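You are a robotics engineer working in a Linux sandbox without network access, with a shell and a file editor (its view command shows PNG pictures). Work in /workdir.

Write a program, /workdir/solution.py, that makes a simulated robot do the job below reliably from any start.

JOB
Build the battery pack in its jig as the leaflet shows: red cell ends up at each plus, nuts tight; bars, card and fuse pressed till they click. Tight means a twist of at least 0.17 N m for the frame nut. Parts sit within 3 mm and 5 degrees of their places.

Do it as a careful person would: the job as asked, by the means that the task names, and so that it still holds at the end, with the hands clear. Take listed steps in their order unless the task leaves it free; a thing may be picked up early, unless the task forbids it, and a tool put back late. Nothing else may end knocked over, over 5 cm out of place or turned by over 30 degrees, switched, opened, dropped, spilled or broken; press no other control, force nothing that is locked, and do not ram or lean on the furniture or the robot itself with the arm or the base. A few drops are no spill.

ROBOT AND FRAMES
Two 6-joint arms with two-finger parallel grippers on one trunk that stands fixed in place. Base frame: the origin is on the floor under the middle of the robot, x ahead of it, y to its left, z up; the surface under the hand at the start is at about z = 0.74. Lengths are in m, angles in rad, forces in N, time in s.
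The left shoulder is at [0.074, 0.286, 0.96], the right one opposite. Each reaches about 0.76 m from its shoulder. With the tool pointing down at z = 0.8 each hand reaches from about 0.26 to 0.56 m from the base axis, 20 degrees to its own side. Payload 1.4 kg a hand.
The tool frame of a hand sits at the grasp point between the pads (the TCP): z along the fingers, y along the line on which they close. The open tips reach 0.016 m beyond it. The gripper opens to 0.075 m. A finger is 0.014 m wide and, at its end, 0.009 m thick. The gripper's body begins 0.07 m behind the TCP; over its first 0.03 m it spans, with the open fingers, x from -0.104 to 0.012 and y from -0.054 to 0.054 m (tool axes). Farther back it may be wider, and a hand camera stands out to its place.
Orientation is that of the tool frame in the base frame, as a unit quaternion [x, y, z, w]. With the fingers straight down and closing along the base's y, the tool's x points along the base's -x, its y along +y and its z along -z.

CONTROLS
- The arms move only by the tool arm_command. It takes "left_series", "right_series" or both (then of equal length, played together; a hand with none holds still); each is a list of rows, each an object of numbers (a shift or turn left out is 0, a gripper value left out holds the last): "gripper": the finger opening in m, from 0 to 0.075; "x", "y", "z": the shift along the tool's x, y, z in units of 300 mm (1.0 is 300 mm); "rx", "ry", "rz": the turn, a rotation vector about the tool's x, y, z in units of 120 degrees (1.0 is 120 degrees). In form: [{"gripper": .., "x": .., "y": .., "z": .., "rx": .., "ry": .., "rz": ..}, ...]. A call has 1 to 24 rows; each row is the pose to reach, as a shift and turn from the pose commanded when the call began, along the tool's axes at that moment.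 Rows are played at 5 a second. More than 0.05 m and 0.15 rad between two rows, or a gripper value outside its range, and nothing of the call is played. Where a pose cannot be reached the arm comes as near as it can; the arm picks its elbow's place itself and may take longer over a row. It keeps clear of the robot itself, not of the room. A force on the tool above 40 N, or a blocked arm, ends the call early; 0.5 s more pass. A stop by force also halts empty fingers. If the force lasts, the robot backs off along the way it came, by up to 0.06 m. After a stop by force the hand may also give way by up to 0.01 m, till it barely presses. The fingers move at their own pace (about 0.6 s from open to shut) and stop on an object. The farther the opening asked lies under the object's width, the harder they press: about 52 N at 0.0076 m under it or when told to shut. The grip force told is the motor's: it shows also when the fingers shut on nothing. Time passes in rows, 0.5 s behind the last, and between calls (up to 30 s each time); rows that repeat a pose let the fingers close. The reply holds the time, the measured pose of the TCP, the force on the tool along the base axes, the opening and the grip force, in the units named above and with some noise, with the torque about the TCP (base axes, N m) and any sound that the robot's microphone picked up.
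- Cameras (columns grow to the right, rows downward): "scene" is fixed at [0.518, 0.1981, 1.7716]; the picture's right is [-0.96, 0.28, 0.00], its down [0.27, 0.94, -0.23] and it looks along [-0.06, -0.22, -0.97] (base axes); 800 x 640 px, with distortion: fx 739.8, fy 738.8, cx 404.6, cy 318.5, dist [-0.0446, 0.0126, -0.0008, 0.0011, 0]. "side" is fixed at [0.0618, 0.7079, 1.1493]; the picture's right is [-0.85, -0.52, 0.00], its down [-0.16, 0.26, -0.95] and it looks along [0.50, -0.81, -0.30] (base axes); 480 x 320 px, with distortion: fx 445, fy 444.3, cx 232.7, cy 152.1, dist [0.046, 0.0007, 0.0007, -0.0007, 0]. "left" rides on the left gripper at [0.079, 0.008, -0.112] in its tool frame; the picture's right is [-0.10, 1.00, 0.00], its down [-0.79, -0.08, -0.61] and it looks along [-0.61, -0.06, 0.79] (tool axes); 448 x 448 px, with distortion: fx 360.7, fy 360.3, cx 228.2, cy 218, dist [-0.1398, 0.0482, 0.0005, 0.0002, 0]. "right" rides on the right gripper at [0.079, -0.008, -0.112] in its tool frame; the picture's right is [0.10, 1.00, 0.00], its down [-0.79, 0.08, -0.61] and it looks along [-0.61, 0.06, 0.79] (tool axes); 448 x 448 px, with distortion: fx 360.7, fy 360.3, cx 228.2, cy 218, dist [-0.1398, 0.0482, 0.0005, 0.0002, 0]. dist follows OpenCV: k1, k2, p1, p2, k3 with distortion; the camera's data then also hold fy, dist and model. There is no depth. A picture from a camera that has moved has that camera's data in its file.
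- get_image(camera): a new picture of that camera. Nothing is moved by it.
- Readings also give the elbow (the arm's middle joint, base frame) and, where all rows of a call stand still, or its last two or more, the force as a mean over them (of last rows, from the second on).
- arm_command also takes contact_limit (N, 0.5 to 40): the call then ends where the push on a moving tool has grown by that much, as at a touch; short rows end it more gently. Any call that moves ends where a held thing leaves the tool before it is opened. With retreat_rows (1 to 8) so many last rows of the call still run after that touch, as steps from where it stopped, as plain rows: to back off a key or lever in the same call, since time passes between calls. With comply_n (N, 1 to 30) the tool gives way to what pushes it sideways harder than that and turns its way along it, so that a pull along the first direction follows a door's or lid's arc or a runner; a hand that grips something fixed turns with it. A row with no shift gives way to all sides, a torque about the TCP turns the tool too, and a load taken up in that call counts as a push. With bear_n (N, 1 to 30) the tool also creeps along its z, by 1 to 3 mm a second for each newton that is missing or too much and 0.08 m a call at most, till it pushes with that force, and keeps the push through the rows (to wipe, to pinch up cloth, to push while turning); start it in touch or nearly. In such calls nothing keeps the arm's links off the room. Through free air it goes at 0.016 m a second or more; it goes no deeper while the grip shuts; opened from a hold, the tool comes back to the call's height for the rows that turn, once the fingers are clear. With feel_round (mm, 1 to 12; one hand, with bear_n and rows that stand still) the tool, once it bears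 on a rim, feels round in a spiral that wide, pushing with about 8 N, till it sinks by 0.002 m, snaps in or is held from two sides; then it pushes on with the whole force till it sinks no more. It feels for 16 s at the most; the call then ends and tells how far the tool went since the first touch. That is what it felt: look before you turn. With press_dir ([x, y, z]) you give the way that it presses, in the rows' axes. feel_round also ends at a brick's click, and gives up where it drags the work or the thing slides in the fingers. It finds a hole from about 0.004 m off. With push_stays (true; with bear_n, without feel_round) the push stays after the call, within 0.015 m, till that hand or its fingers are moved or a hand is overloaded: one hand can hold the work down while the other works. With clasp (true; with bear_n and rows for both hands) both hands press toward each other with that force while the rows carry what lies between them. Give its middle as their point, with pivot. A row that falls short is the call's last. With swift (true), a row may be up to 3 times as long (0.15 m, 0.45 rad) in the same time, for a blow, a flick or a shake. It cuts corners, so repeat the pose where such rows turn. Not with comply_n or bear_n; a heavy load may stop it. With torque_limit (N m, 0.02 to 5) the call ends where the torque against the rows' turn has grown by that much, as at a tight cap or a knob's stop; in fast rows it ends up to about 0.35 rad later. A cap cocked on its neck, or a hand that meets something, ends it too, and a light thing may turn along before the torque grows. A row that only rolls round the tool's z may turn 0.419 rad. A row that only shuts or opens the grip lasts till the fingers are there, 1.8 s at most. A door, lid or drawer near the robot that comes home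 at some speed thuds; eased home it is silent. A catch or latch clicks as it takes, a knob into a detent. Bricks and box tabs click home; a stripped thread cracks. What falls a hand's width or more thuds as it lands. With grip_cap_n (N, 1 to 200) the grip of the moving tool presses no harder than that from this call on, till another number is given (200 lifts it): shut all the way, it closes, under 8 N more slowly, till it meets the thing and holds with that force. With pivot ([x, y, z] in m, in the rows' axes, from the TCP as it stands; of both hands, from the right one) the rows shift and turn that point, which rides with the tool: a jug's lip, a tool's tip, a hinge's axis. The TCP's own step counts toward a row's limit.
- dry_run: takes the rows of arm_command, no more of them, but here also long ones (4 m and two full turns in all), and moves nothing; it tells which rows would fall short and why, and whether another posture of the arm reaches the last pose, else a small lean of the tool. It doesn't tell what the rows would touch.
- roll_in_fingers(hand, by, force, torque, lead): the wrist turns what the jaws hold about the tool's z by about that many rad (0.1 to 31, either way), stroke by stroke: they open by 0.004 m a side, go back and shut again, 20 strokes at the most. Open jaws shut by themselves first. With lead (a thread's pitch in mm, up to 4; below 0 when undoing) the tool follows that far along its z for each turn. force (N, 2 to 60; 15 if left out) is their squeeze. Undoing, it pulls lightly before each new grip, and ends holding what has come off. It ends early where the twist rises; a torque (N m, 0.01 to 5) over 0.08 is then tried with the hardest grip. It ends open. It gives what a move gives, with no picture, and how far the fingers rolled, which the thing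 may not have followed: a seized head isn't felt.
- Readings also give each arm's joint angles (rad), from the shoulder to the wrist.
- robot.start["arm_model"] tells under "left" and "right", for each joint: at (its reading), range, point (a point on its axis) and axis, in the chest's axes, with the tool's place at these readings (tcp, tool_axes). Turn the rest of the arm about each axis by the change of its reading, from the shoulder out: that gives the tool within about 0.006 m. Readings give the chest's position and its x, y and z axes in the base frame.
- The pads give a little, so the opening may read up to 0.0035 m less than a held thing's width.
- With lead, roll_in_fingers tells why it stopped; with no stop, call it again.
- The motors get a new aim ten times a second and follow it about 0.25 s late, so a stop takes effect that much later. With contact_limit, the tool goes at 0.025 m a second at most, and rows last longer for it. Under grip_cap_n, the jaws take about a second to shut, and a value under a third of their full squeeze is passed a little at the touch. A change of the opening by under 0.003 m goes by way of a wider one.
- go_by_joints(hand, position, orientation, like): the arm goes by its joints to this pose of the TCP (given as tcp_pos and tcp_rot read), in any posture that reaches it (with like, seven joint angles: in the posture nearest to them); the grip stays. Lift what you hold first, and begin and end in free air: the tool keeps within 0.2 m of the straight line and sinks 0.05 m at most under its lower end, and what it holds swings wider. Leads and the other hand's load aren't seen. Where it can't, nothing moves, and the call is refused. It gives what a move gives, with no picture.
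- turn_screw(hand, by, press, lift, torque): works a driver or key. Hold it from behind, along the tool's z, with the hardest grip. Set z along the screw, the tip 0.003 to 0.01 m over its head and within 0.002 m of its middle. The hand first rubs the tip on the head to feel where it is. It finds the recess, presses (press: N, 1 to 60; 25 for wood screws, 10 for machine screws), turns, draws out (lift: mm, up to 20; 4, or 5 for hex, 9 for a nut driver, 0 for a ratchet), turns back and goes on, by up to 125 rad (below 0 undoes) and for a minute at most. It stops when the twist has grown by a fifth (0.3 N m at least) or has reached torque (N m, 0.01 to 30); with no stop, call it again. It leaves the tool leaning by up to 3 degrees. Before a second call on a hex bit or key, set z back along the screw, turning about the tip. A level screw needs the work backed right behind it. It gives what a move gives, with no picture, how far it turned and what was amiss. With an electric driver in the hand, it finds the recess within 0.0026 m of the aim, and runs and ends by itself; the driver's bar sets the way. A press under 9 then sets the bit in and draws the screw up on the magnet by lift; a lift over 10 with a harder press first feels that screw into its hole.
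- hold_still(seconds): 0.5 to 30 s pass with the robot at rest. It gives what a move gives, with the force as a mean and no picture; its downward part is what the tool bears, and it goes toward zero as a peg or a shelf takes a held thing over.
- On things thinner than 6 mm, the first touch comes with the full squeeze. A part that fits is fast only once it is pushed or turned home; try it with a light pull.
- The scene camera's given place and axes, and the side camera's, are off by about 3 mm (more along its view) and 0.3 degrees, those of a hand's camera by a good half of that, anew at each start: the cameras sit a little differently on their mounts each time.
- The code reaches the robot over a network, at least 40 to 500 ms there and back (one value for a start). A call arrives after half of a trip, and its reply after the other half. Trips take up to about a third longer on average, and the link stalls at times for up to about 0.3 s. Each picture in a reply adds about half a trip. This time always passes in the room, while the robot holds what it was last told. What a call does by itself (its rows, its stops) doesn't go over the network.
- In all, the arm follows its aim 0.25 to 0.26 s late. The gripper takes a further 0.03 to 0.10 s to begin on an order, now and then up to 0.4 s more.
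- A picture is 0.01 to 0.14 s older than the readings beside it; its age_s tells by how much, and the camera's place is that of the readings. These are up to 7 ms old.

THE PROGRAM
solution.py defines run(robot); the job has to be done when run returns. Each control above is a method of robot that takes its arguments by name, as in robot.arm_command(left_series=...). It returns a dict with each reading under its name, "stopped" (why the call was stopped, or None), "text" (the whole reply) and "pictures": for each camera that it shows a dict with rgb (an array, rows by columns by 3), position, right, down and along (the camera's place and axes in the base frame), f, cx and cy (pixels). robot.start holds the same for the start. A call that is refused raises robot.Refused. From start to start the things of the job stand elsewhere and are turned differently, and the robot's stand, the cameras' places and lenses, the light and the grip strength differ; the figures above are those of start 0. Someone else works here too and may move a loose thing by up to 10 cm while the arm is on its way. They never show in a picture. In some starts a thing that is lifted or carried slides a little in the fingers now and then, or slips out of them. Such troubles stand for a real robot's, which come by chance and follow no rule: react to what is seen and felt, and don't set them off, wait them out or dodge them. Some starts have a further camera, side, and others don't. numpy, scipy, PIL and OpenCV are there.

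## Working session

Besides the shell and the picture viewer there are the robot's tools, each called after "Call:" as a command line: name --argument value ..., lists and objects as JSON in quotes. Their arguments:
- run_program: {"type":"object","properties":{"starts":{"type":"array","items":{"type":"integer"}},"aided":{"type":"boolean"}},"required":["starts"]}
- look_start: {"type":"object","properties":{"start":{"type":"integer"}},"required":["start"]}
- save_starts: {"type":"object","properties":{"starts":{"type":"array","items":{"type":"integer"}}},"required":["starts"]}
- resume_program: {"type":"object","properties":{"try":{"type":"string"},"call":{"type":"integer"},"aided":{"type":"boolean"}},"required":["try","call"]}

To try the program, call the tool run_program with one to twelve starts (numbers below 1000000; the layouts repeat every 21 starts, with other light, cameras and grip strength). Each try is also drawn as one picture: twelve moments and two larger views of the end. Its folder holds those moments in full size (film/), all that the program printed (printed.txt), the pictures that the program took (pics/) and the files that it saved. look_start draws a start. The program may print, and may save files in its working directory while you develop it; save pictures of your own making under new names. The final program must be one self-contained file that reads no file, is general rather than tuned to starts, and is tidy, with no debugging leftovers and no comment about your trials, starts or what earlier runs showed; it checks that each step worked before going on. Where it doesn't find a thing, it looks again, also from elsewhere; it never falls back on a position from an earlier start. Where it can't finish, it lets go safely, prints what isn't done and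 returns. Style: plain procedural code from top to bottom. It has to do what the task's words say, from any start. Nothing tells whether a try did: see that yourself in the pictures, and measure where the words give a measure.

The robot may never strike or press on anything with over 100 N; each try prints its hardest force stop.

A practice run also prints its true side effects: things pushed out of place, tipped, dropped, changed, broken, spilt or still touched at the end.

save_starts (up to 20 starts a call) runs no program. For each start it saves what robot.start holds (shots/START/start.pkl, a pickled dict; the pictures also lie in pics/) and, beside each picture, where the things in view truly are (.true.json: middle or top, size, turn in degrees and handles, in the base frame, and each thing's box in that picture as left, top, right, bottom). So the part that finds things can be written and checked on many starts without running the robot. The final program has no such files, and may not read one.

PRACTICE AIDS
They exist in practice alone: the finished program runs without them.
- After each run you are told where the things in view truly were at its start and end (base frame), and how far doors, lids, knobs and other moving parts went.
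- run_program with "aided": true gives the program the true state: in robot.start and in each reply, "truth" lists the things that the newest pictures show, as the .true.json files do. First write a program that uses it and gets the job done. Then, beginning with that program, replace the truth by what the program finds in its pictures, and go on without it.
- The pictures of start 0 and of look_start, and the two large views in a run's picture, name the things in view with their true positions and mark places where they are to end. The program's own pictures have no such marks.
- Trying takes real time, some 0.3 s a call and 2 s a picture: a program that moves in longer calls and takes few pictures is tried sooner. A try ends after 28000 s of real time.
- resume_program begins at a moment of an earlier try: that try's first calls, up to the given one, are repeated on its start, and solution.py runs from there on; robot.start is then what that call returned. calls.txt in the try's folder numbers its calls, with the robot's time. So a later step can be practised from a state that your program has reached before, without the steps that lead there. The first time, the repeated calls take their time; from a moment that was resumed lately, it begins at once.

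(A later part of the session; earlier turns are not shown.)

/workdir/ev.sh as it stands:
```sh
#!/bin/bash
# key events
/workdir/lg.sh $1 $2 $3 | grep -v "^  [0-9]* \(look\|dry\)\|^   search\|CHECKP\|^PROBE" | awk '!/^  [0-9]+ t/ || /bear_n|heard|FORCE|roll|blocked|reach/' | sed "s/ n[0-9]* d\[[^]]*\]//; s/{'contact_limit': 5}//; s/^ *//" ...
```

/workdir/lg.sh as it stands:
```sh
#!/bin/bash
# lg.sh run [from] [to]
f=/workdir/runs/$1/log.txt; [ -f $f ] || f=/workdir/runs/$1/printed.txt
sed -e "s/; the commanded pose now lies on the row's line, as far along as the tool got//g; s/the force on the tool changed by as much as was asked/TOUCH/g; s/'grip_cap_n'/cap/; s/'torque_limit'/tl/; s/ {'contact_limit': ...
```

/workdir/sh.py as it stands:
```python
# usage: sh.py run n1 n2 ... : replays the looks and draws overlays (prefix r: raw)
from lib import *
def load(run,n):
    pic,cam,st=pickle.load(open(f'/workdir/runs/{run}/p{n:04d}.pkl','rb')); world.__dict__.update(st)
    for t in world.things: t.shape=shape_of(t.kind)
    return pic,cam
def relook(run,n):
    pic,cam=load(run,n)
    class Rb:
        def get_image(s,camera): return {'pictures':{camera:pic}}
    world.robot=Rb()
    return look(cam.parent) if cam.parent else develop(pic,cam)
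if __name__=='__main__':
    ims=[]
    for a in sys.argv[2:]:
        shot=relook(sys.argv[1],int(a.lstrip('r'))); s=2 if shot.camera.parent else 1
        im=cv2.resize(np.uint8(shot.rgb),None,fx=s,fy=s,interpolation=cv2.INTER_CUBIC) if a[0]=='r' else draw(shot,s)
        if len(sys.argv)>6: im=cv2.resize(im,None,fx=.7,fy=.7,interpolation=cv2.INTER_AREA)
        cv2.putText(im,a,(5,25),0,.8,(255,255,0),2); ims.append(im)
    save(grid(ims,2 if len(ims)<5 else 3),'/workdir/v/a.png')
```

View /workdir/v/b.png

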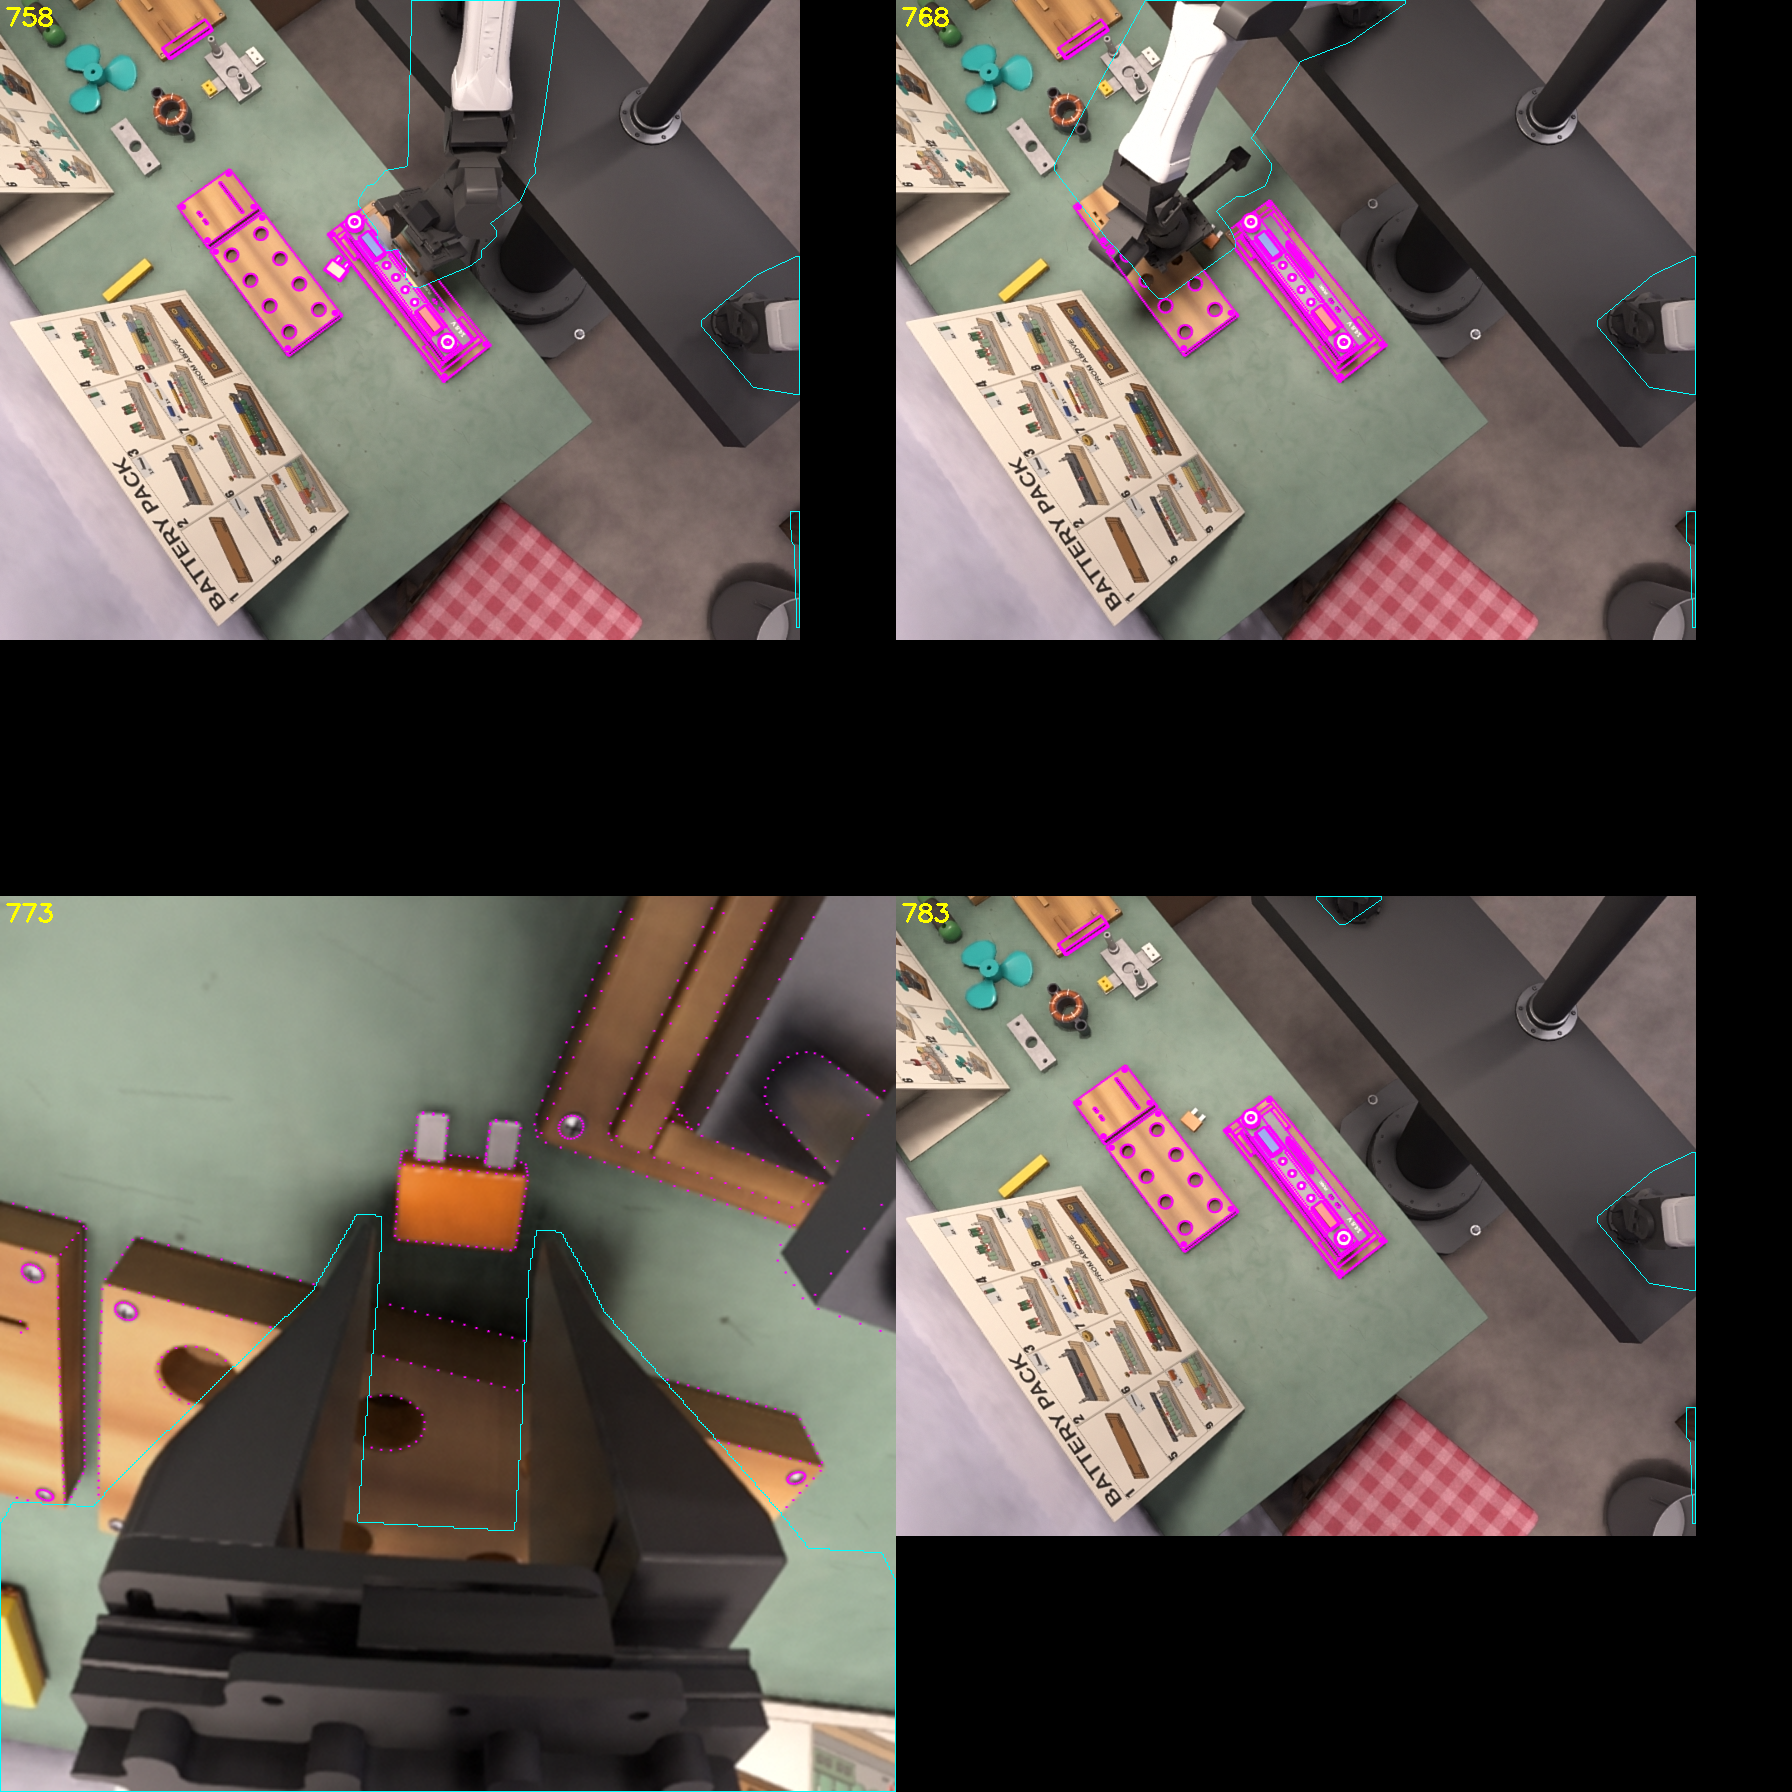

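View /workdir/v/c.png

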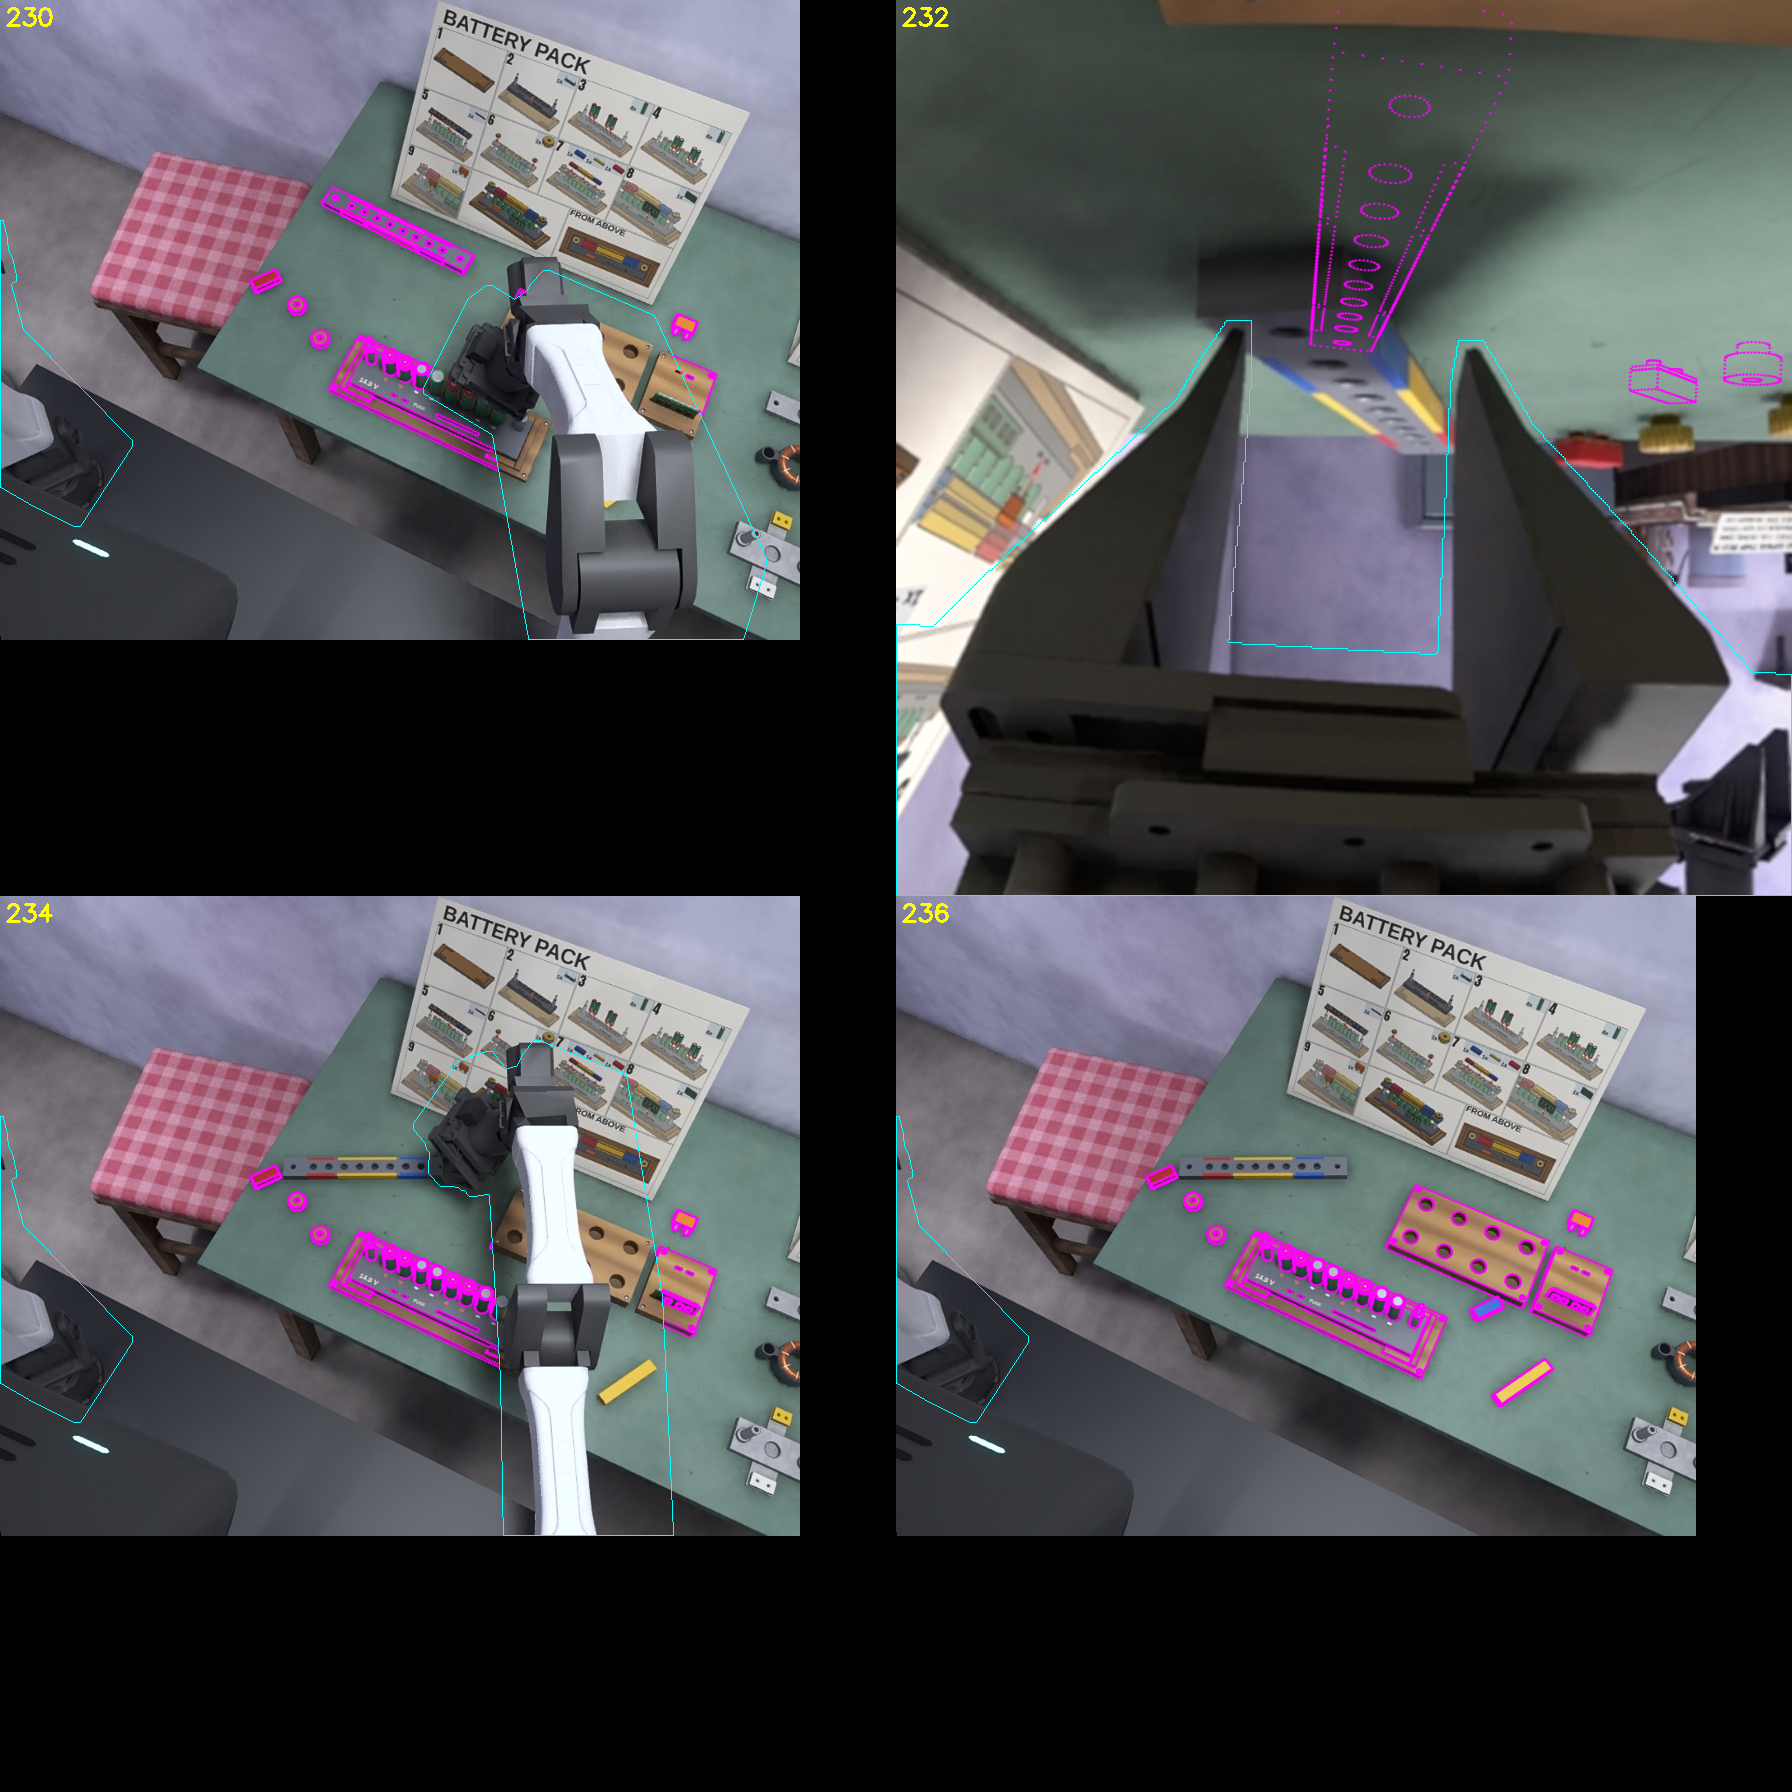

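View /workdir/v/d.png

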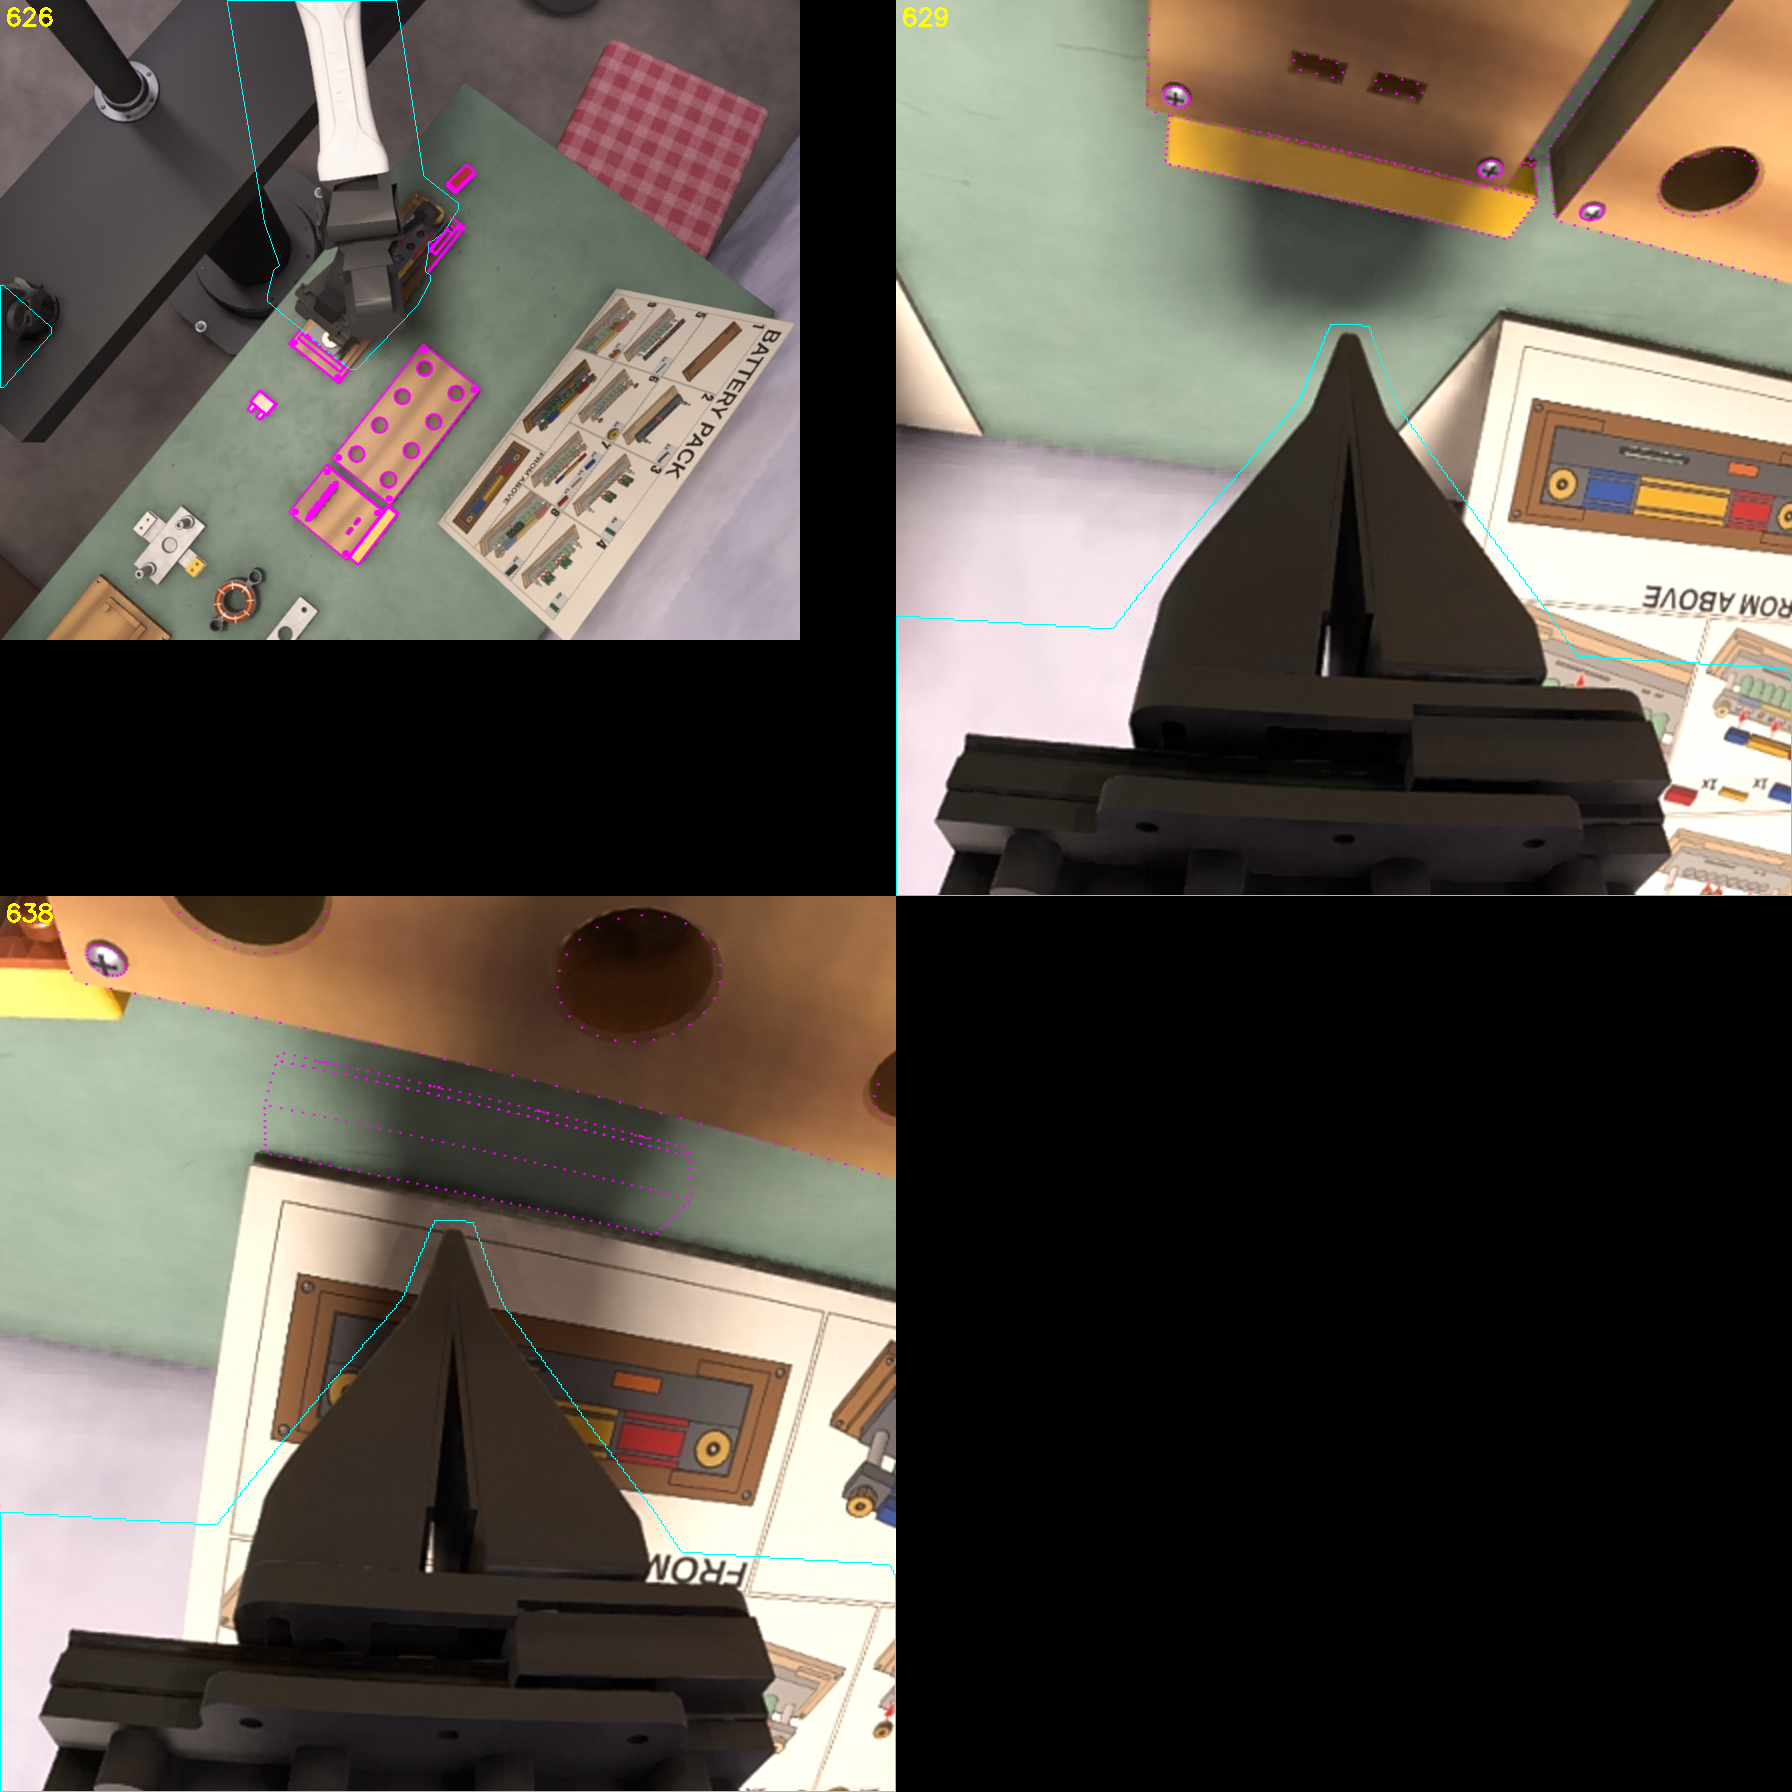

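```bash
cd /workdir; W=170 ./ev.sh 024_start113 590 1270 | grep -v "^lower\|^AIM" | head -150
```

```text
592 t1296 l got[4.2 5.9 -4.5] F[-2.6 0.2 6.8] gap14.6 {'bear_n': 8, 'feel_round': 4}   [0.0017, 0.0036, -0.0027]
bear_down red bar [-1.3 -0.5 5.8] -> [0.7 2.3 3.4][-2.4 0.4 -0.1]
SLID red bar 1.4
in? False red bar out 4.8 [-0.1 3.0 3.7][-2.9 0.3 -0.3]
605 t1329 l got[-0.3 0.6 -1.5] F[-1.1 0.5 10.4] gap14.6 {'bear_n': 8, 'feel_round': 4}   [-0.0004, 0, 0.0001]
bear_down red bar [2.0 0.2 6.3] -> [1.1 -0.9 6.8][-1.2 -0.8 0.4]
in? False red bar out 7.1 [1.2 0.7 6.7][-1.0 -0.9 0.3]
617 t1362 l got[-4.4 1.2 -4.3] F[2.8 -1.1 9.7] gap14.6 {'bear_n': 8, 'feel_round': 4}   [-0.0016, 0.0022, -0.0029]
bear_down red bar [0.1 0.7 6.6] -> [-1.5 0.8 5.0][-0.6 -2.8 -0.3]
in? False red bar out 4.9 [-0.3 3.2 4.3][-0.5 -2.9 -0.1]
631 t1398 l got[-1.9 -0.7 -1.4] F[-3.0 3.8 8.7] gap14.6 {'bear_n': 8, 'feel_round': 4}   [-0.0003, -0.0002, 0.0001]
bear_down red bar [0.3 -0.9 6.7] -> [-2.8 0.4 7.8][-0.4 -0.4 0.3]
in? False red bar out 7.5 [-2.3 1.8 7.2][-0.4 -0.5 0.2]
the red bar does not go into its place
CLEAR HANDS
PUT red bar [260.0 -80.0 736.9]
PICK red bar right at[258.5 -80.5 737.0] cost 0.6 legs 1 pitch 10/10 pad[0.0 0 15.0]
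in? True red bar out 1.4 [-0.5 -0.8 1.4][0.1 0 0]
668 t1465 r got[1.0 -0.1 -1.0] F[0.3 0 2.1] gap14.6 {'bear_n': 20, 'feel_round': 3} SANK  [-0.0001, 0.0003, -0.0009] heard: snap SANK
bear_down red bar [-0.5 -0.8 1.4] -> [0.7 -0.9 0.8][0.4 -0.7 -0.1]
in? True red bar out 1.0 [-0.2 -0.5 0.8][0.1 -0.6 -0.5]
SEAT red  264 real 2360
the card cannot be reached
CLEAR HANDS
the card cannot be reached
CLEAR HANDS
the card cannot be reached
CLEAR HANDS
the card cannot be reached
CLEAR HANDS
the card cannot be reached
CLEAR HANDS
the card cannot be reached
CLEAR HANDS
the card cannot be reached
CLEAR HANDS
the card cannot be reached
CLEAR HANDS
the card cannot be reached
CLEAR HANDS
the card cannot be reached
CLEAR HANDS
the card cannot be reached
CLEAR HANDS
the card cannot be reached
CLEAR HANDS
the card cannot be reached
CLEAR HANDS
the card cannot be reached
CLEAR HANDS
the card cannot be reached
CLEAR HANDS
the card cannot be reached
CLEAR HANDS
the card cannot be reached
CLEAR HANDS
the card cannot be reached
CLEAR HANDS
SEAT card FAILED 14 real 2664
DRAG fuse right [393.5 -274.6 740.8] shift [0.0 -28.0 0] z [ 0. -0. -1.] x [-0.34  0.94 -0.  ]
960 t1662 r got[-1.0 -20.3 -0.3] F[-0.6 1.8 5.3] gap0.0 {'bear_n': 6} 
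DRAG fuse right [392.0 -291.9 740.7] shift [0.0 -28.0 0] z [ 0. -0. -1.] x [-0.34  0.94 -0.  ]
978 t1689 r got[-0.7 -19.3 -0.5] F[-0.8 2.4 8.2] gap0.0 {'bear_n': 6} 
DRAG fuse right [391.5 -308.3 740.6] shift [0.0 -28.0 0] z [ 0. -0. -1.] x [-0.17  0.98 -0.  ]
997 t1716 r got[-0.4 -20.5 -0.9] F[-1.4 2.5 7.8] gap0.0 {'bear_n': 6} 
DRAG fuse right [392.0 -325.6 740.6] shift [0.0 -28.0 0] z [ 0. -0. -1.] x [-0.17  0.98 -0.  ]
1018 t1743 r got[-0.7 -19.3 -0.7] F[-1.7 4.1 7.9] gap0.0 {'bear_n': 6} 
DRAG fuse right [389.2 -341.0 740.5] shift [0.0 -28.0 0] z [ 0.  0. -1.] x [-0.5  -0.87 -0.  ]
1036 t1774 r got[-0.1 -26.9 -0.4] F[0.7 1.5 6.7] gap0.0 {'bear_n': 6} 
DRAG fuse right [390.3 -367.0 740.6] shift [0.0 -28.0 0] z [ 0. -0. -1.] x [-0.  1. -0.]
1055 t1806 r got[-1.1 -18.9 -0.4] F[-2.6 3.3 6.9] gap0.0 {'bear_n': 6} 
DRAG fuse right [386.7 -383.1 740.5] shift [-28.0 0 0] z [ 0.  0. -1.] x [-0.64 -0.77 -0.  ]
1072 t1836 r got[-14.4 -2.9 -0.9] F[4.7 1.1 10.5] gap0.0 {'bear_n': 6} 
DRAG fuse right [375.8 -385.5 740.5] shift [-28.0 0 0] z [ 0. -0. -1.] x [-0.  1. -0.]
1091 t1867 r got[-11.0 -0.6 -0.5] F[4.3 -0.9 7.6] gap0.0 {'bear_n': 6} 
DRAG fuse right [368.0 -387.0 740.6] shift [-28.0 0 0] z [ 0.  0. -1.] x [-0.64 -0.77 -0.  ]
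1108 t1898 r got[-16.9 -2.9 -0.6] F[3.5 0.7 7.7] gap0.0 {'bear_n': 6} 
DRAG fuse right [353.6 -390.6 740.5] shift [-28.0 0 0] z [ 0. -0. -1.] x [-0.  1. -0.]
1125 t1928 r got[-13.5 -0.8 -0.4] F[4.0 -0.7 8.6] gap0.0 {'bear_n': 6} 
DRAG fuse right [342.9 -390.1 740.5] shift [-28.0 0 0] z [-0. -0. -1.] x [-0.  1. -0.]
1142 t1952 r got[-13.4 -0.2 -0.4] F[3.3 0.3 8.3] gap0.0 {'bear_n': 6} 
DRAG fuse right [332.1 -389.3 740.5] shift [28.0 0 0] z [ 0. -0. -1.] x [-0.  1. -0.]
1159 t1977 r got[19.1 4.5 -0.3] F[-3.6 0.9 7.8] gap0.0 {'bear_n': 6} 
DRAG fuse right [349.2 -383.6 740.5] shift [0.0 -28.0 0] z [ 0.  0. -1.] x [-0.64 -0.77 -0.  ]
1177 t2008 r got[-2.0 -26.6 -0.2] F[-0.5 2.9 8.8] gap0.0 {'bear_n': 6} 
DRAG fuse right [348.3 -409.6 740.5] shift [0.0 28.0 0] z [ 0.  0. -1.] x [-0.64 -0.77 -0.  ]
1194 t2033 r got[1.0 18.0 -0.3] F[0.3 -2.9 7.0] gap0.0 {'bear_n': 6} 
DRAG fuse right [348.4 -395.3 740.5] shift [-28.0 0 0] z [-0. -0. -1.] x [-0.  1. -0.]
1212 t2063 r got[-14.9 -0.4 -0.6] F[3.0 -0.2 7.2] gap0.0 {'bear_n': 6} 
DRAG fuse right [335.8 -396.0 740.5] shift [28.0 0 0] z [ 0.  0. -1.] x [-0.64 -0.77 -0.  ]
1230 t2094 r got[18.4 -1.1 -0.2] F[-4.4 0.5 7.9] gap0.0 {'bear_n': 6} 
DRAG fuse right [352.5 -396.7 740.5] shift [-28.0 0 0] z [ 0.  0. -1.] x [-0.64 -0.77 -0.  ]
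1249 t2122 r got[-16.9 -4.6 -0.6] F[4.8 0.8 8.9] gap0.0 {'bear_n': 6} 
DRAG fuse right [338.7 -403.7 740.5] shift [-28.0 0 0] z [ 0.  0. -1.] x [-0.77 -0.64 -0.  ]
1266 t2148 r got[-16.4 -4.1 -0.6] F[3.2 1.3 9.2] gap0.0 {'bear_n': 6} 
SEAT fuse FAILED 669 real 3258
hold 74, plus 48, plus 43, plus 37, plus 60, minu 40, minu 40, minu 39, minu 44, fram 46, nut 310, nut 263, blue 44, yell 43, red  264, card FAILED 14, fuse FAILED 669 re
```

```bash
cd /workdir; W=200 ./lg.sh 024_start113 672 700 | head -40; ls runs/024_start113/p06[6-9]*; python sh.py 024_start113 673 583 586 590 2>&1 | tail -1;  W=200 ./lg.sh 024_start113 565 596
```

```text
  673 dry right hand would fall short: row 3, 4 (row 3: the arm would meet the robot's body; short by 0.007 m 
  674 dry right hand would fall short: row 3, 4 (row 3: the arm would meet the robot's body; short by 0.006 m 
  675 dry right hand would fall short: row 3, 4 (row 3: the arm would meet the robot's body; short by 0.005 m 
  676 dry right hand would fall short: row 4 (row 4: the arm would meet the robot's body; short by 0.047 m and
  677 dry right hand would fall short: row 3, 4 (row 3: the arm would meet the robot's body; short by 0.007 m 
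  678 dry right hand would fall short: row 3, 4 (row 3: the arm would meet the robot's body; short by 0.006 m 
  679 dry right hand would fall short: row 3, 4 (row 3: the arm would meet the robot's body; short by 0.005 m 
  680 dry right hand would fall short: row 4 (row 4: the arm would meet the robot's body; short by 0.047 m and
  681 dry every row is in reach
  682 dry left hand would fall short: row 4 (row 4: the arm would meet the robot's body; short by 0.022 m and 
  683 dry left hand would fall short: row 3, 4 (row 3: the arm would meet the other arm; short by 0.094 m and 
  684 dry every row is in reach
  685 dry left hand would fall short: row 4 (row 4: the arm would meet the other arm; short by 0.086 m and 0.3
  686 dry left hand would fall short: row 3, 4 (row 3: the arm would meet the other arm; short by 0.085 m and 
the card cannot be reached
CLEAR HANDS
  687 t1482 r n4 d[0.1 -0.3 40.1] got[1.2 -0.6 39.8] F[0.0 0.5 -1.5] gap21.5  
  689 dry right hand would fall short: row 3, 4 (row 3: the arm would meet the robot's body; short by 0.006 m 
  690 dry right hand would fall short: row 3, 4 (row 3: the arm would meet the robot's body; short by 0.004 m 
  691 dry right hand would fall short: row 3, 4 (row 3: the arm would meet the robot's body; short by 0.003 m 
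  692 dry right hand would fall short: row 4 (row 4: the arm would meet the robot's body; short by 0.048 m and
  693 dry right hand would fall short: row 3, 4 (row 3: the arm would meet the robot's body; short by 0.006 m 
  694 dry right hand would fall short: row 3, 4 (row 3: the arm would meet the robot's body; short by 0.004 m 
  695 dry right hand would fall short: row 3, 4 (row 3: the arm would meet the robot's body; short by 0.003 m 
  696 dry right hand would fall short: row 4 (row 4: the arm would meet the robot's body; short by 0.048 m and
  697 dry every row is in reach
  698 dry left hand would fall short: row 4 (row 4: the arm would meet the robot's body; short by 0.022 m and 
  699 dry left hand would fall short: row 3, 4 (row 3: the arm would meet the other arm; short by 0.1 m and 0.
  700 dry every row is in reach
runs/024_start113/p0662.pkl
runs/024_start113/p0667.pkl
runs/024_start113/p0671.pkl
runs/024_start113/p0672.pkl
runs/024_start113/p0688.pkl
FileNotFoundError: [Errno 2] No such file or directory: '/workdir/runs/024_start113/p0673.pkl'
  565 look l hand [0.6 0.6 -0.1 -0.1 0.1 0.2] 
  566 t1223 l n3 d[0 0 -19.3] got[0.4 -0.6 -18.8] F[-1.4 -0.1 1.3] gap30.1  
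  567 t1224 l n3 d[0.0 0 0] got[-0.1 0 -0.8] F[-2.1 0.1 0.5] gap14.6  
  568 t1226 l n4 d[-0.1 0.4 40.1] got[1.0 0.3 38.7] F[-0.1 -0.6 -2.4] gap14.6  
  569 t1230 l n11 d[-44.6 -158.3 70.4] got[-45.3 -157.5 74.2] F[-1.4 1.5 0.6] gap14.6  
    AIM [0.0 0]
  570 look l hand [0.9 -0.2 -0.3 -0.1 0 0.1] red bar 0.64/0.92[0.2 0.5 0.5 -0.4 -0.4 0.1]
  571 t1233 l n3 d[1.3 -1.6 -19.4] got[1.6 -3.9 -18.8] F[0.3 0.3 0.9] gap14.6  
  572 t1234 l n2 d[-0.3 2.2 -0.6] got[-1.0 3.9 -4.3] F[1.6 -2.4 0.5] gap14.6  
  573 t1236 l n2 d[0.6 -1.5 3.7] got[0.9 -2.0 3.2] F[2.2 -3.0 -1.1] gap14.6  
      SLID red bar 1.4
  574 look l hand [1.2 -0.1 0.4 -0.1 0 0.1] red bar 0.78/0.91[0 -1.0 0.7 -2.3 -0.1 -0.2]
  575 t1238 l n2 d[-0.3 -0.6 -2.1] got[0 -1.8 -1.6] F[-1.3 0.9 -1.0] gap14.6  
  576 t1239 l n2 d[-0.4 1.1 -0.7] got[-1.4 1.9 -1.1] F[1.1 -2.5 0.5] gap14.6  
  577 t1241 l n2 d[1.0 -0.7 0.3] got[1.2 -0.3 0.6] F[-1.4 1.4 -0.1] gap14.6  
  578 t1243 l n6 d[0 -0.1 -6.8] got[2.0 -1.1 -2.0] F[-1.2 0.7 0.5] gap14.6 TOUCH TOUCH
      lower red bar [0.2 0.4 6.8] -> [2.3 -0.8 4.8][-0.1 -0.4 0.2]
  579 t1245 l n4 d[0 -0.1 -4.8] got[-0.6 -1.6 -0.2] F[-0.4 -1.0 2.5] gap14.6 TOUCH TOUCH
      lower red bar [2.3 -0.8 4.8] -> [1.7 -2.4 4.5][-0.2 -0.5 0]
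  580 t1262 l n10 d[0.0 0 0] got[-0.1 0.8 -1.3] F[-2.1 2.9 7.2] gap14.6 {'bear_n': 8, 'feel_round': 4}   [-0.0004, 0, 0.0002]
  581 t1264 l n2 d[-4.5 4.9 2.4] got[-3.3 3.1 0] F[-2.4 1.9 0.4] gap14.6  
      bear_down red bar [1.7 -2.4 4.5] -> [-1.7 1.2 3.8][-0.5 -0.2 0]
  582 look l hand [1.6 0.3 -0.7 -0.1 -0.1 0] yellow bar 0.87/0.86[1.1 -0.5 -0.1 0 0 0.1] red bar 0.92/0.89[-0.2 -0.6 0.7 -0.3 0.2 -0.1]
      in? False red bar out 4.8 [-1.2 3.6 4.7][-0.3 -0.5 -0.1]
  583 t1267 l n2 d[0 0.1 7.2] got[-3.1 4.1 2.4] F[0.8 -0.2 -1.6] gap14.6  
    AIM [-1.3 0]
  584 look l hand [0.8 -0.6 0.7 0 0.1 0.1] red bar 0.69/0.90[0.0 0 -0.1 -0.2 -0.1 -0.1]
  585 t1269 l n2 d[3.6 -8.0 3.1] got[4.0 -7.6 5.4] F[-2.5 1.6 -0.5] gap14.6  
  586 t1270 l n2 d[-0.3 -0.4 -2.5] got[-0.6 -0.7 -2.3] F[-1.0 0.9 0.7] gap14.6  
  587 look l hand [0.8 0.4 -0.7 -0.2 0 0.1] red bar 0.82/0.91[-0.1 -0.3 0.1 -0.2 0 0.1]
  588 t1273 l n2 d[-0.2 -0.9 -3.3] got[-0.1 -1.0 -2.4] F[0.2 -0.1 0.6] gap14.6  
  589 t1274 l n2 d[-0.1 0.1 -0.9] got[-0.1 0 -1.5] F[2.4 -2.1 3.8] gap14.6  
  590 t1276 l n6 d[0 -0.1 -6.8] got[0.1 -0.1 0] F[0.1 1.0 1.1] gap14.6 TOUCH TOUCH
      lower red bar [-1.4 -0.2 5.8] -> [-1.3 -0.3 5.8][-0.1 0.1 -0.1]
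  591 t1278 l n5 d[0 -0.1 -5.8] got[0.0 -0.2 0] F[0.5 1.0 1.2] gap14.6 TOUCH TOUCH
      lower red bar [-1.3 -0.3 5.8] -> [-1.3 -0.5 5.8][-0.1 0.1 -0.1]
  592 t1296 l n10 d[0 0 0] got[4.2 5.9 -4.5] F[-2.6 0.2 6.8] gap14.6 {'bear_n': 8, 'feel_round': 4}   [0.0017, 0.0036, -0.0027]
  593 t1297 l n2 d[-5.5 -1.3 3.4] got[-1.1 -0.6 0.8] F[0.2 -0.8 4.6] gap14.6  
  594 t1298 l n2 d[2.8 -4.5 3.8] got[-0.3 -0.9 0.9] F[0.8 -1.6 0.2] gap14.6  
      bear_down red bar [-1.3 -0.5 5.8] -> [0.7 2.3 3.4][-2.4 0.4 -0.1]
      SLID red bar 1.4
  595 look l hand [0.7 -0.9 0.1 0 -0.1 0.2] red bar 0.86/0.88[-0.1 0 0.7 0.4 0 0]
      in? False red bar out 4.8 [-0.1 3.0 3.7][-2.9 0.3 -0.3]
  596 t1301 l n2 d[0 0.1 7.2] got[-1.3 0.9 3.9] F[0.9 -0.6 -1.2] gap14.6  
    AIM [1.3 0]
```

```bash
cd /workdir; python sh.py 024_start113 688 570 574 582; cat p1.py; cat lib.py
```

```text
from lib import *
class Rb:
    def dry_run(self,**k): return {'text':'every row'}
for k in map(int,sys.argv[1:]):
    world.__dict__.update(pickle.load(open(f'v/w{k}.pkl','rb'))); world.robot=Rb()
    done=[]; out=[]; t0=time.time()
    pit=lambda M:round(np.arctan2(-M[2,0],-M[2,2])/DEG)
    for s in leaflet_steps():
        c=[t for t in known(*done) if t.kind==s.kind]
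        if not c: out.append(s.kind+' MISSING'); continue
        t=c[0]
        for n in range(6):
            p=choose_leg(c,s)
            if p: break
            try: arm,tool,shift=plan_drag(t)
            except Trouble as e: out.append(str(e)); break
            M=where(t)@tool; out.append(f'DRAG {s.kind} {where(t)[:2,3].round()} {arm.name} {shift[:2].round()} p{pit(M)} y{np.arctan2(-M[1,0],-M[0,0])/DEG:.0f}'); t.local=pose(shift)@t.local
        if p:
            t=p.thing
            if p.cost>4: out.append(f"{s.kind} {''.join('LR'[l[2]] for l in p.legs)} {p.cost:.0f} p{pit(where(t)@p.grip)}/{pit(pose_of(p.spot)@p.grip)}"+(f" roll{(where(t)@p.grip)[2,1]*57:.0f}" if abs((where(t)@p.grip)[2,1])>.08 else ''))
        done.append(t); settle(t,first(s.base),s.local,np.zeros(6))
    print(k,where(first('jig'))[:2,3].round(),f'{time.time()-t0:.0f}s',' | '.join(out),flush=True)
import pickle,time,sys,os,glob
def source(parts):
    return ''.join(open(f'/workdir/src/{p}.py').read() for p in parts)
PARTS=['a_geom','col']+sorted(os.path.basename(p)[:-3] for p in glob.glob('/workdir/src/[b-y]_*.py'))
for p in PARTS: exec(compile(open(f'/workdir/src/{p}.py').read(),p+'.py','exec'))
from PIL import Image
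np.set_printoptions(linewidth=200,suppress=True,precision=2)
def save(a,p): Image.fromarray(a).save(p)
def grid(ims,n):
    h=max(i.shape[0] for i in ims); w=max(i.shape[1] for i in ims)
    out=np.zeros((h*((len(ims)+n-1)//n),w*n,3),np.uint8)
    for k,i in enumerate(ims): out[(k//n)*h:(k//n)*h+i.shape[0],(k%n)*w:(k%n)*w+i.shape[1]]=i
    return out
def getviews(run):
    L,s=pickle.load(open(f'/workdir/runs/{run}/log.pkl','rb')); V=[]
    for l in L:
        if 'pic' in l[2]:
            c=dict(l[2]['pic']); c['name']=l[1]['camera']; c['state']=l[2]['state']; V.append(c)
    return V,s
def logged(c):
    for a in world.arms:
        note_pose(a,camera_pose(c)@np.linalg.inv(a.mount) if a.name==c['name'] else read_pose(c['state'],a.name)); a.gap=1000*c['state'][a.name+'_finger_gap']
    return develop(c,world.scene if c['name']=='scene' else [a for a in world.arms if a.name==c['name']][0].camera)
def draw(shot,s=2,extra=()):
    im=cv2.resize(np.uint8(shot.rgb),None,fx=s,fy=s,interpolation=cv2.INTER_CUBIC)
    cs,_=cv2.findContours(cv2.resize(shot.mask,None,fx=s,fy=s),cv2.RETR_LIST,cv2.CHAIN_APPROX_NONE); cv2.drawContours(im,cs,-1,(0,255,255),1)
    pl=placed(known())+list(extra)
    if pl:
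        sg=in_sight(shot,where(shot.camera),pl,pl)
        for p in pixels_of(shot,sg.edges[:,:3]): cv2.circle(im,tuple(np.round(((p+.5)*s-.5)*16).astype(int)),9,(255,0,255),-1,cv2.LINE_AA,4)
    return im
def logrun(k): return getviews(f'008_start{k}' if k<12 else f'009_start{k}')
```

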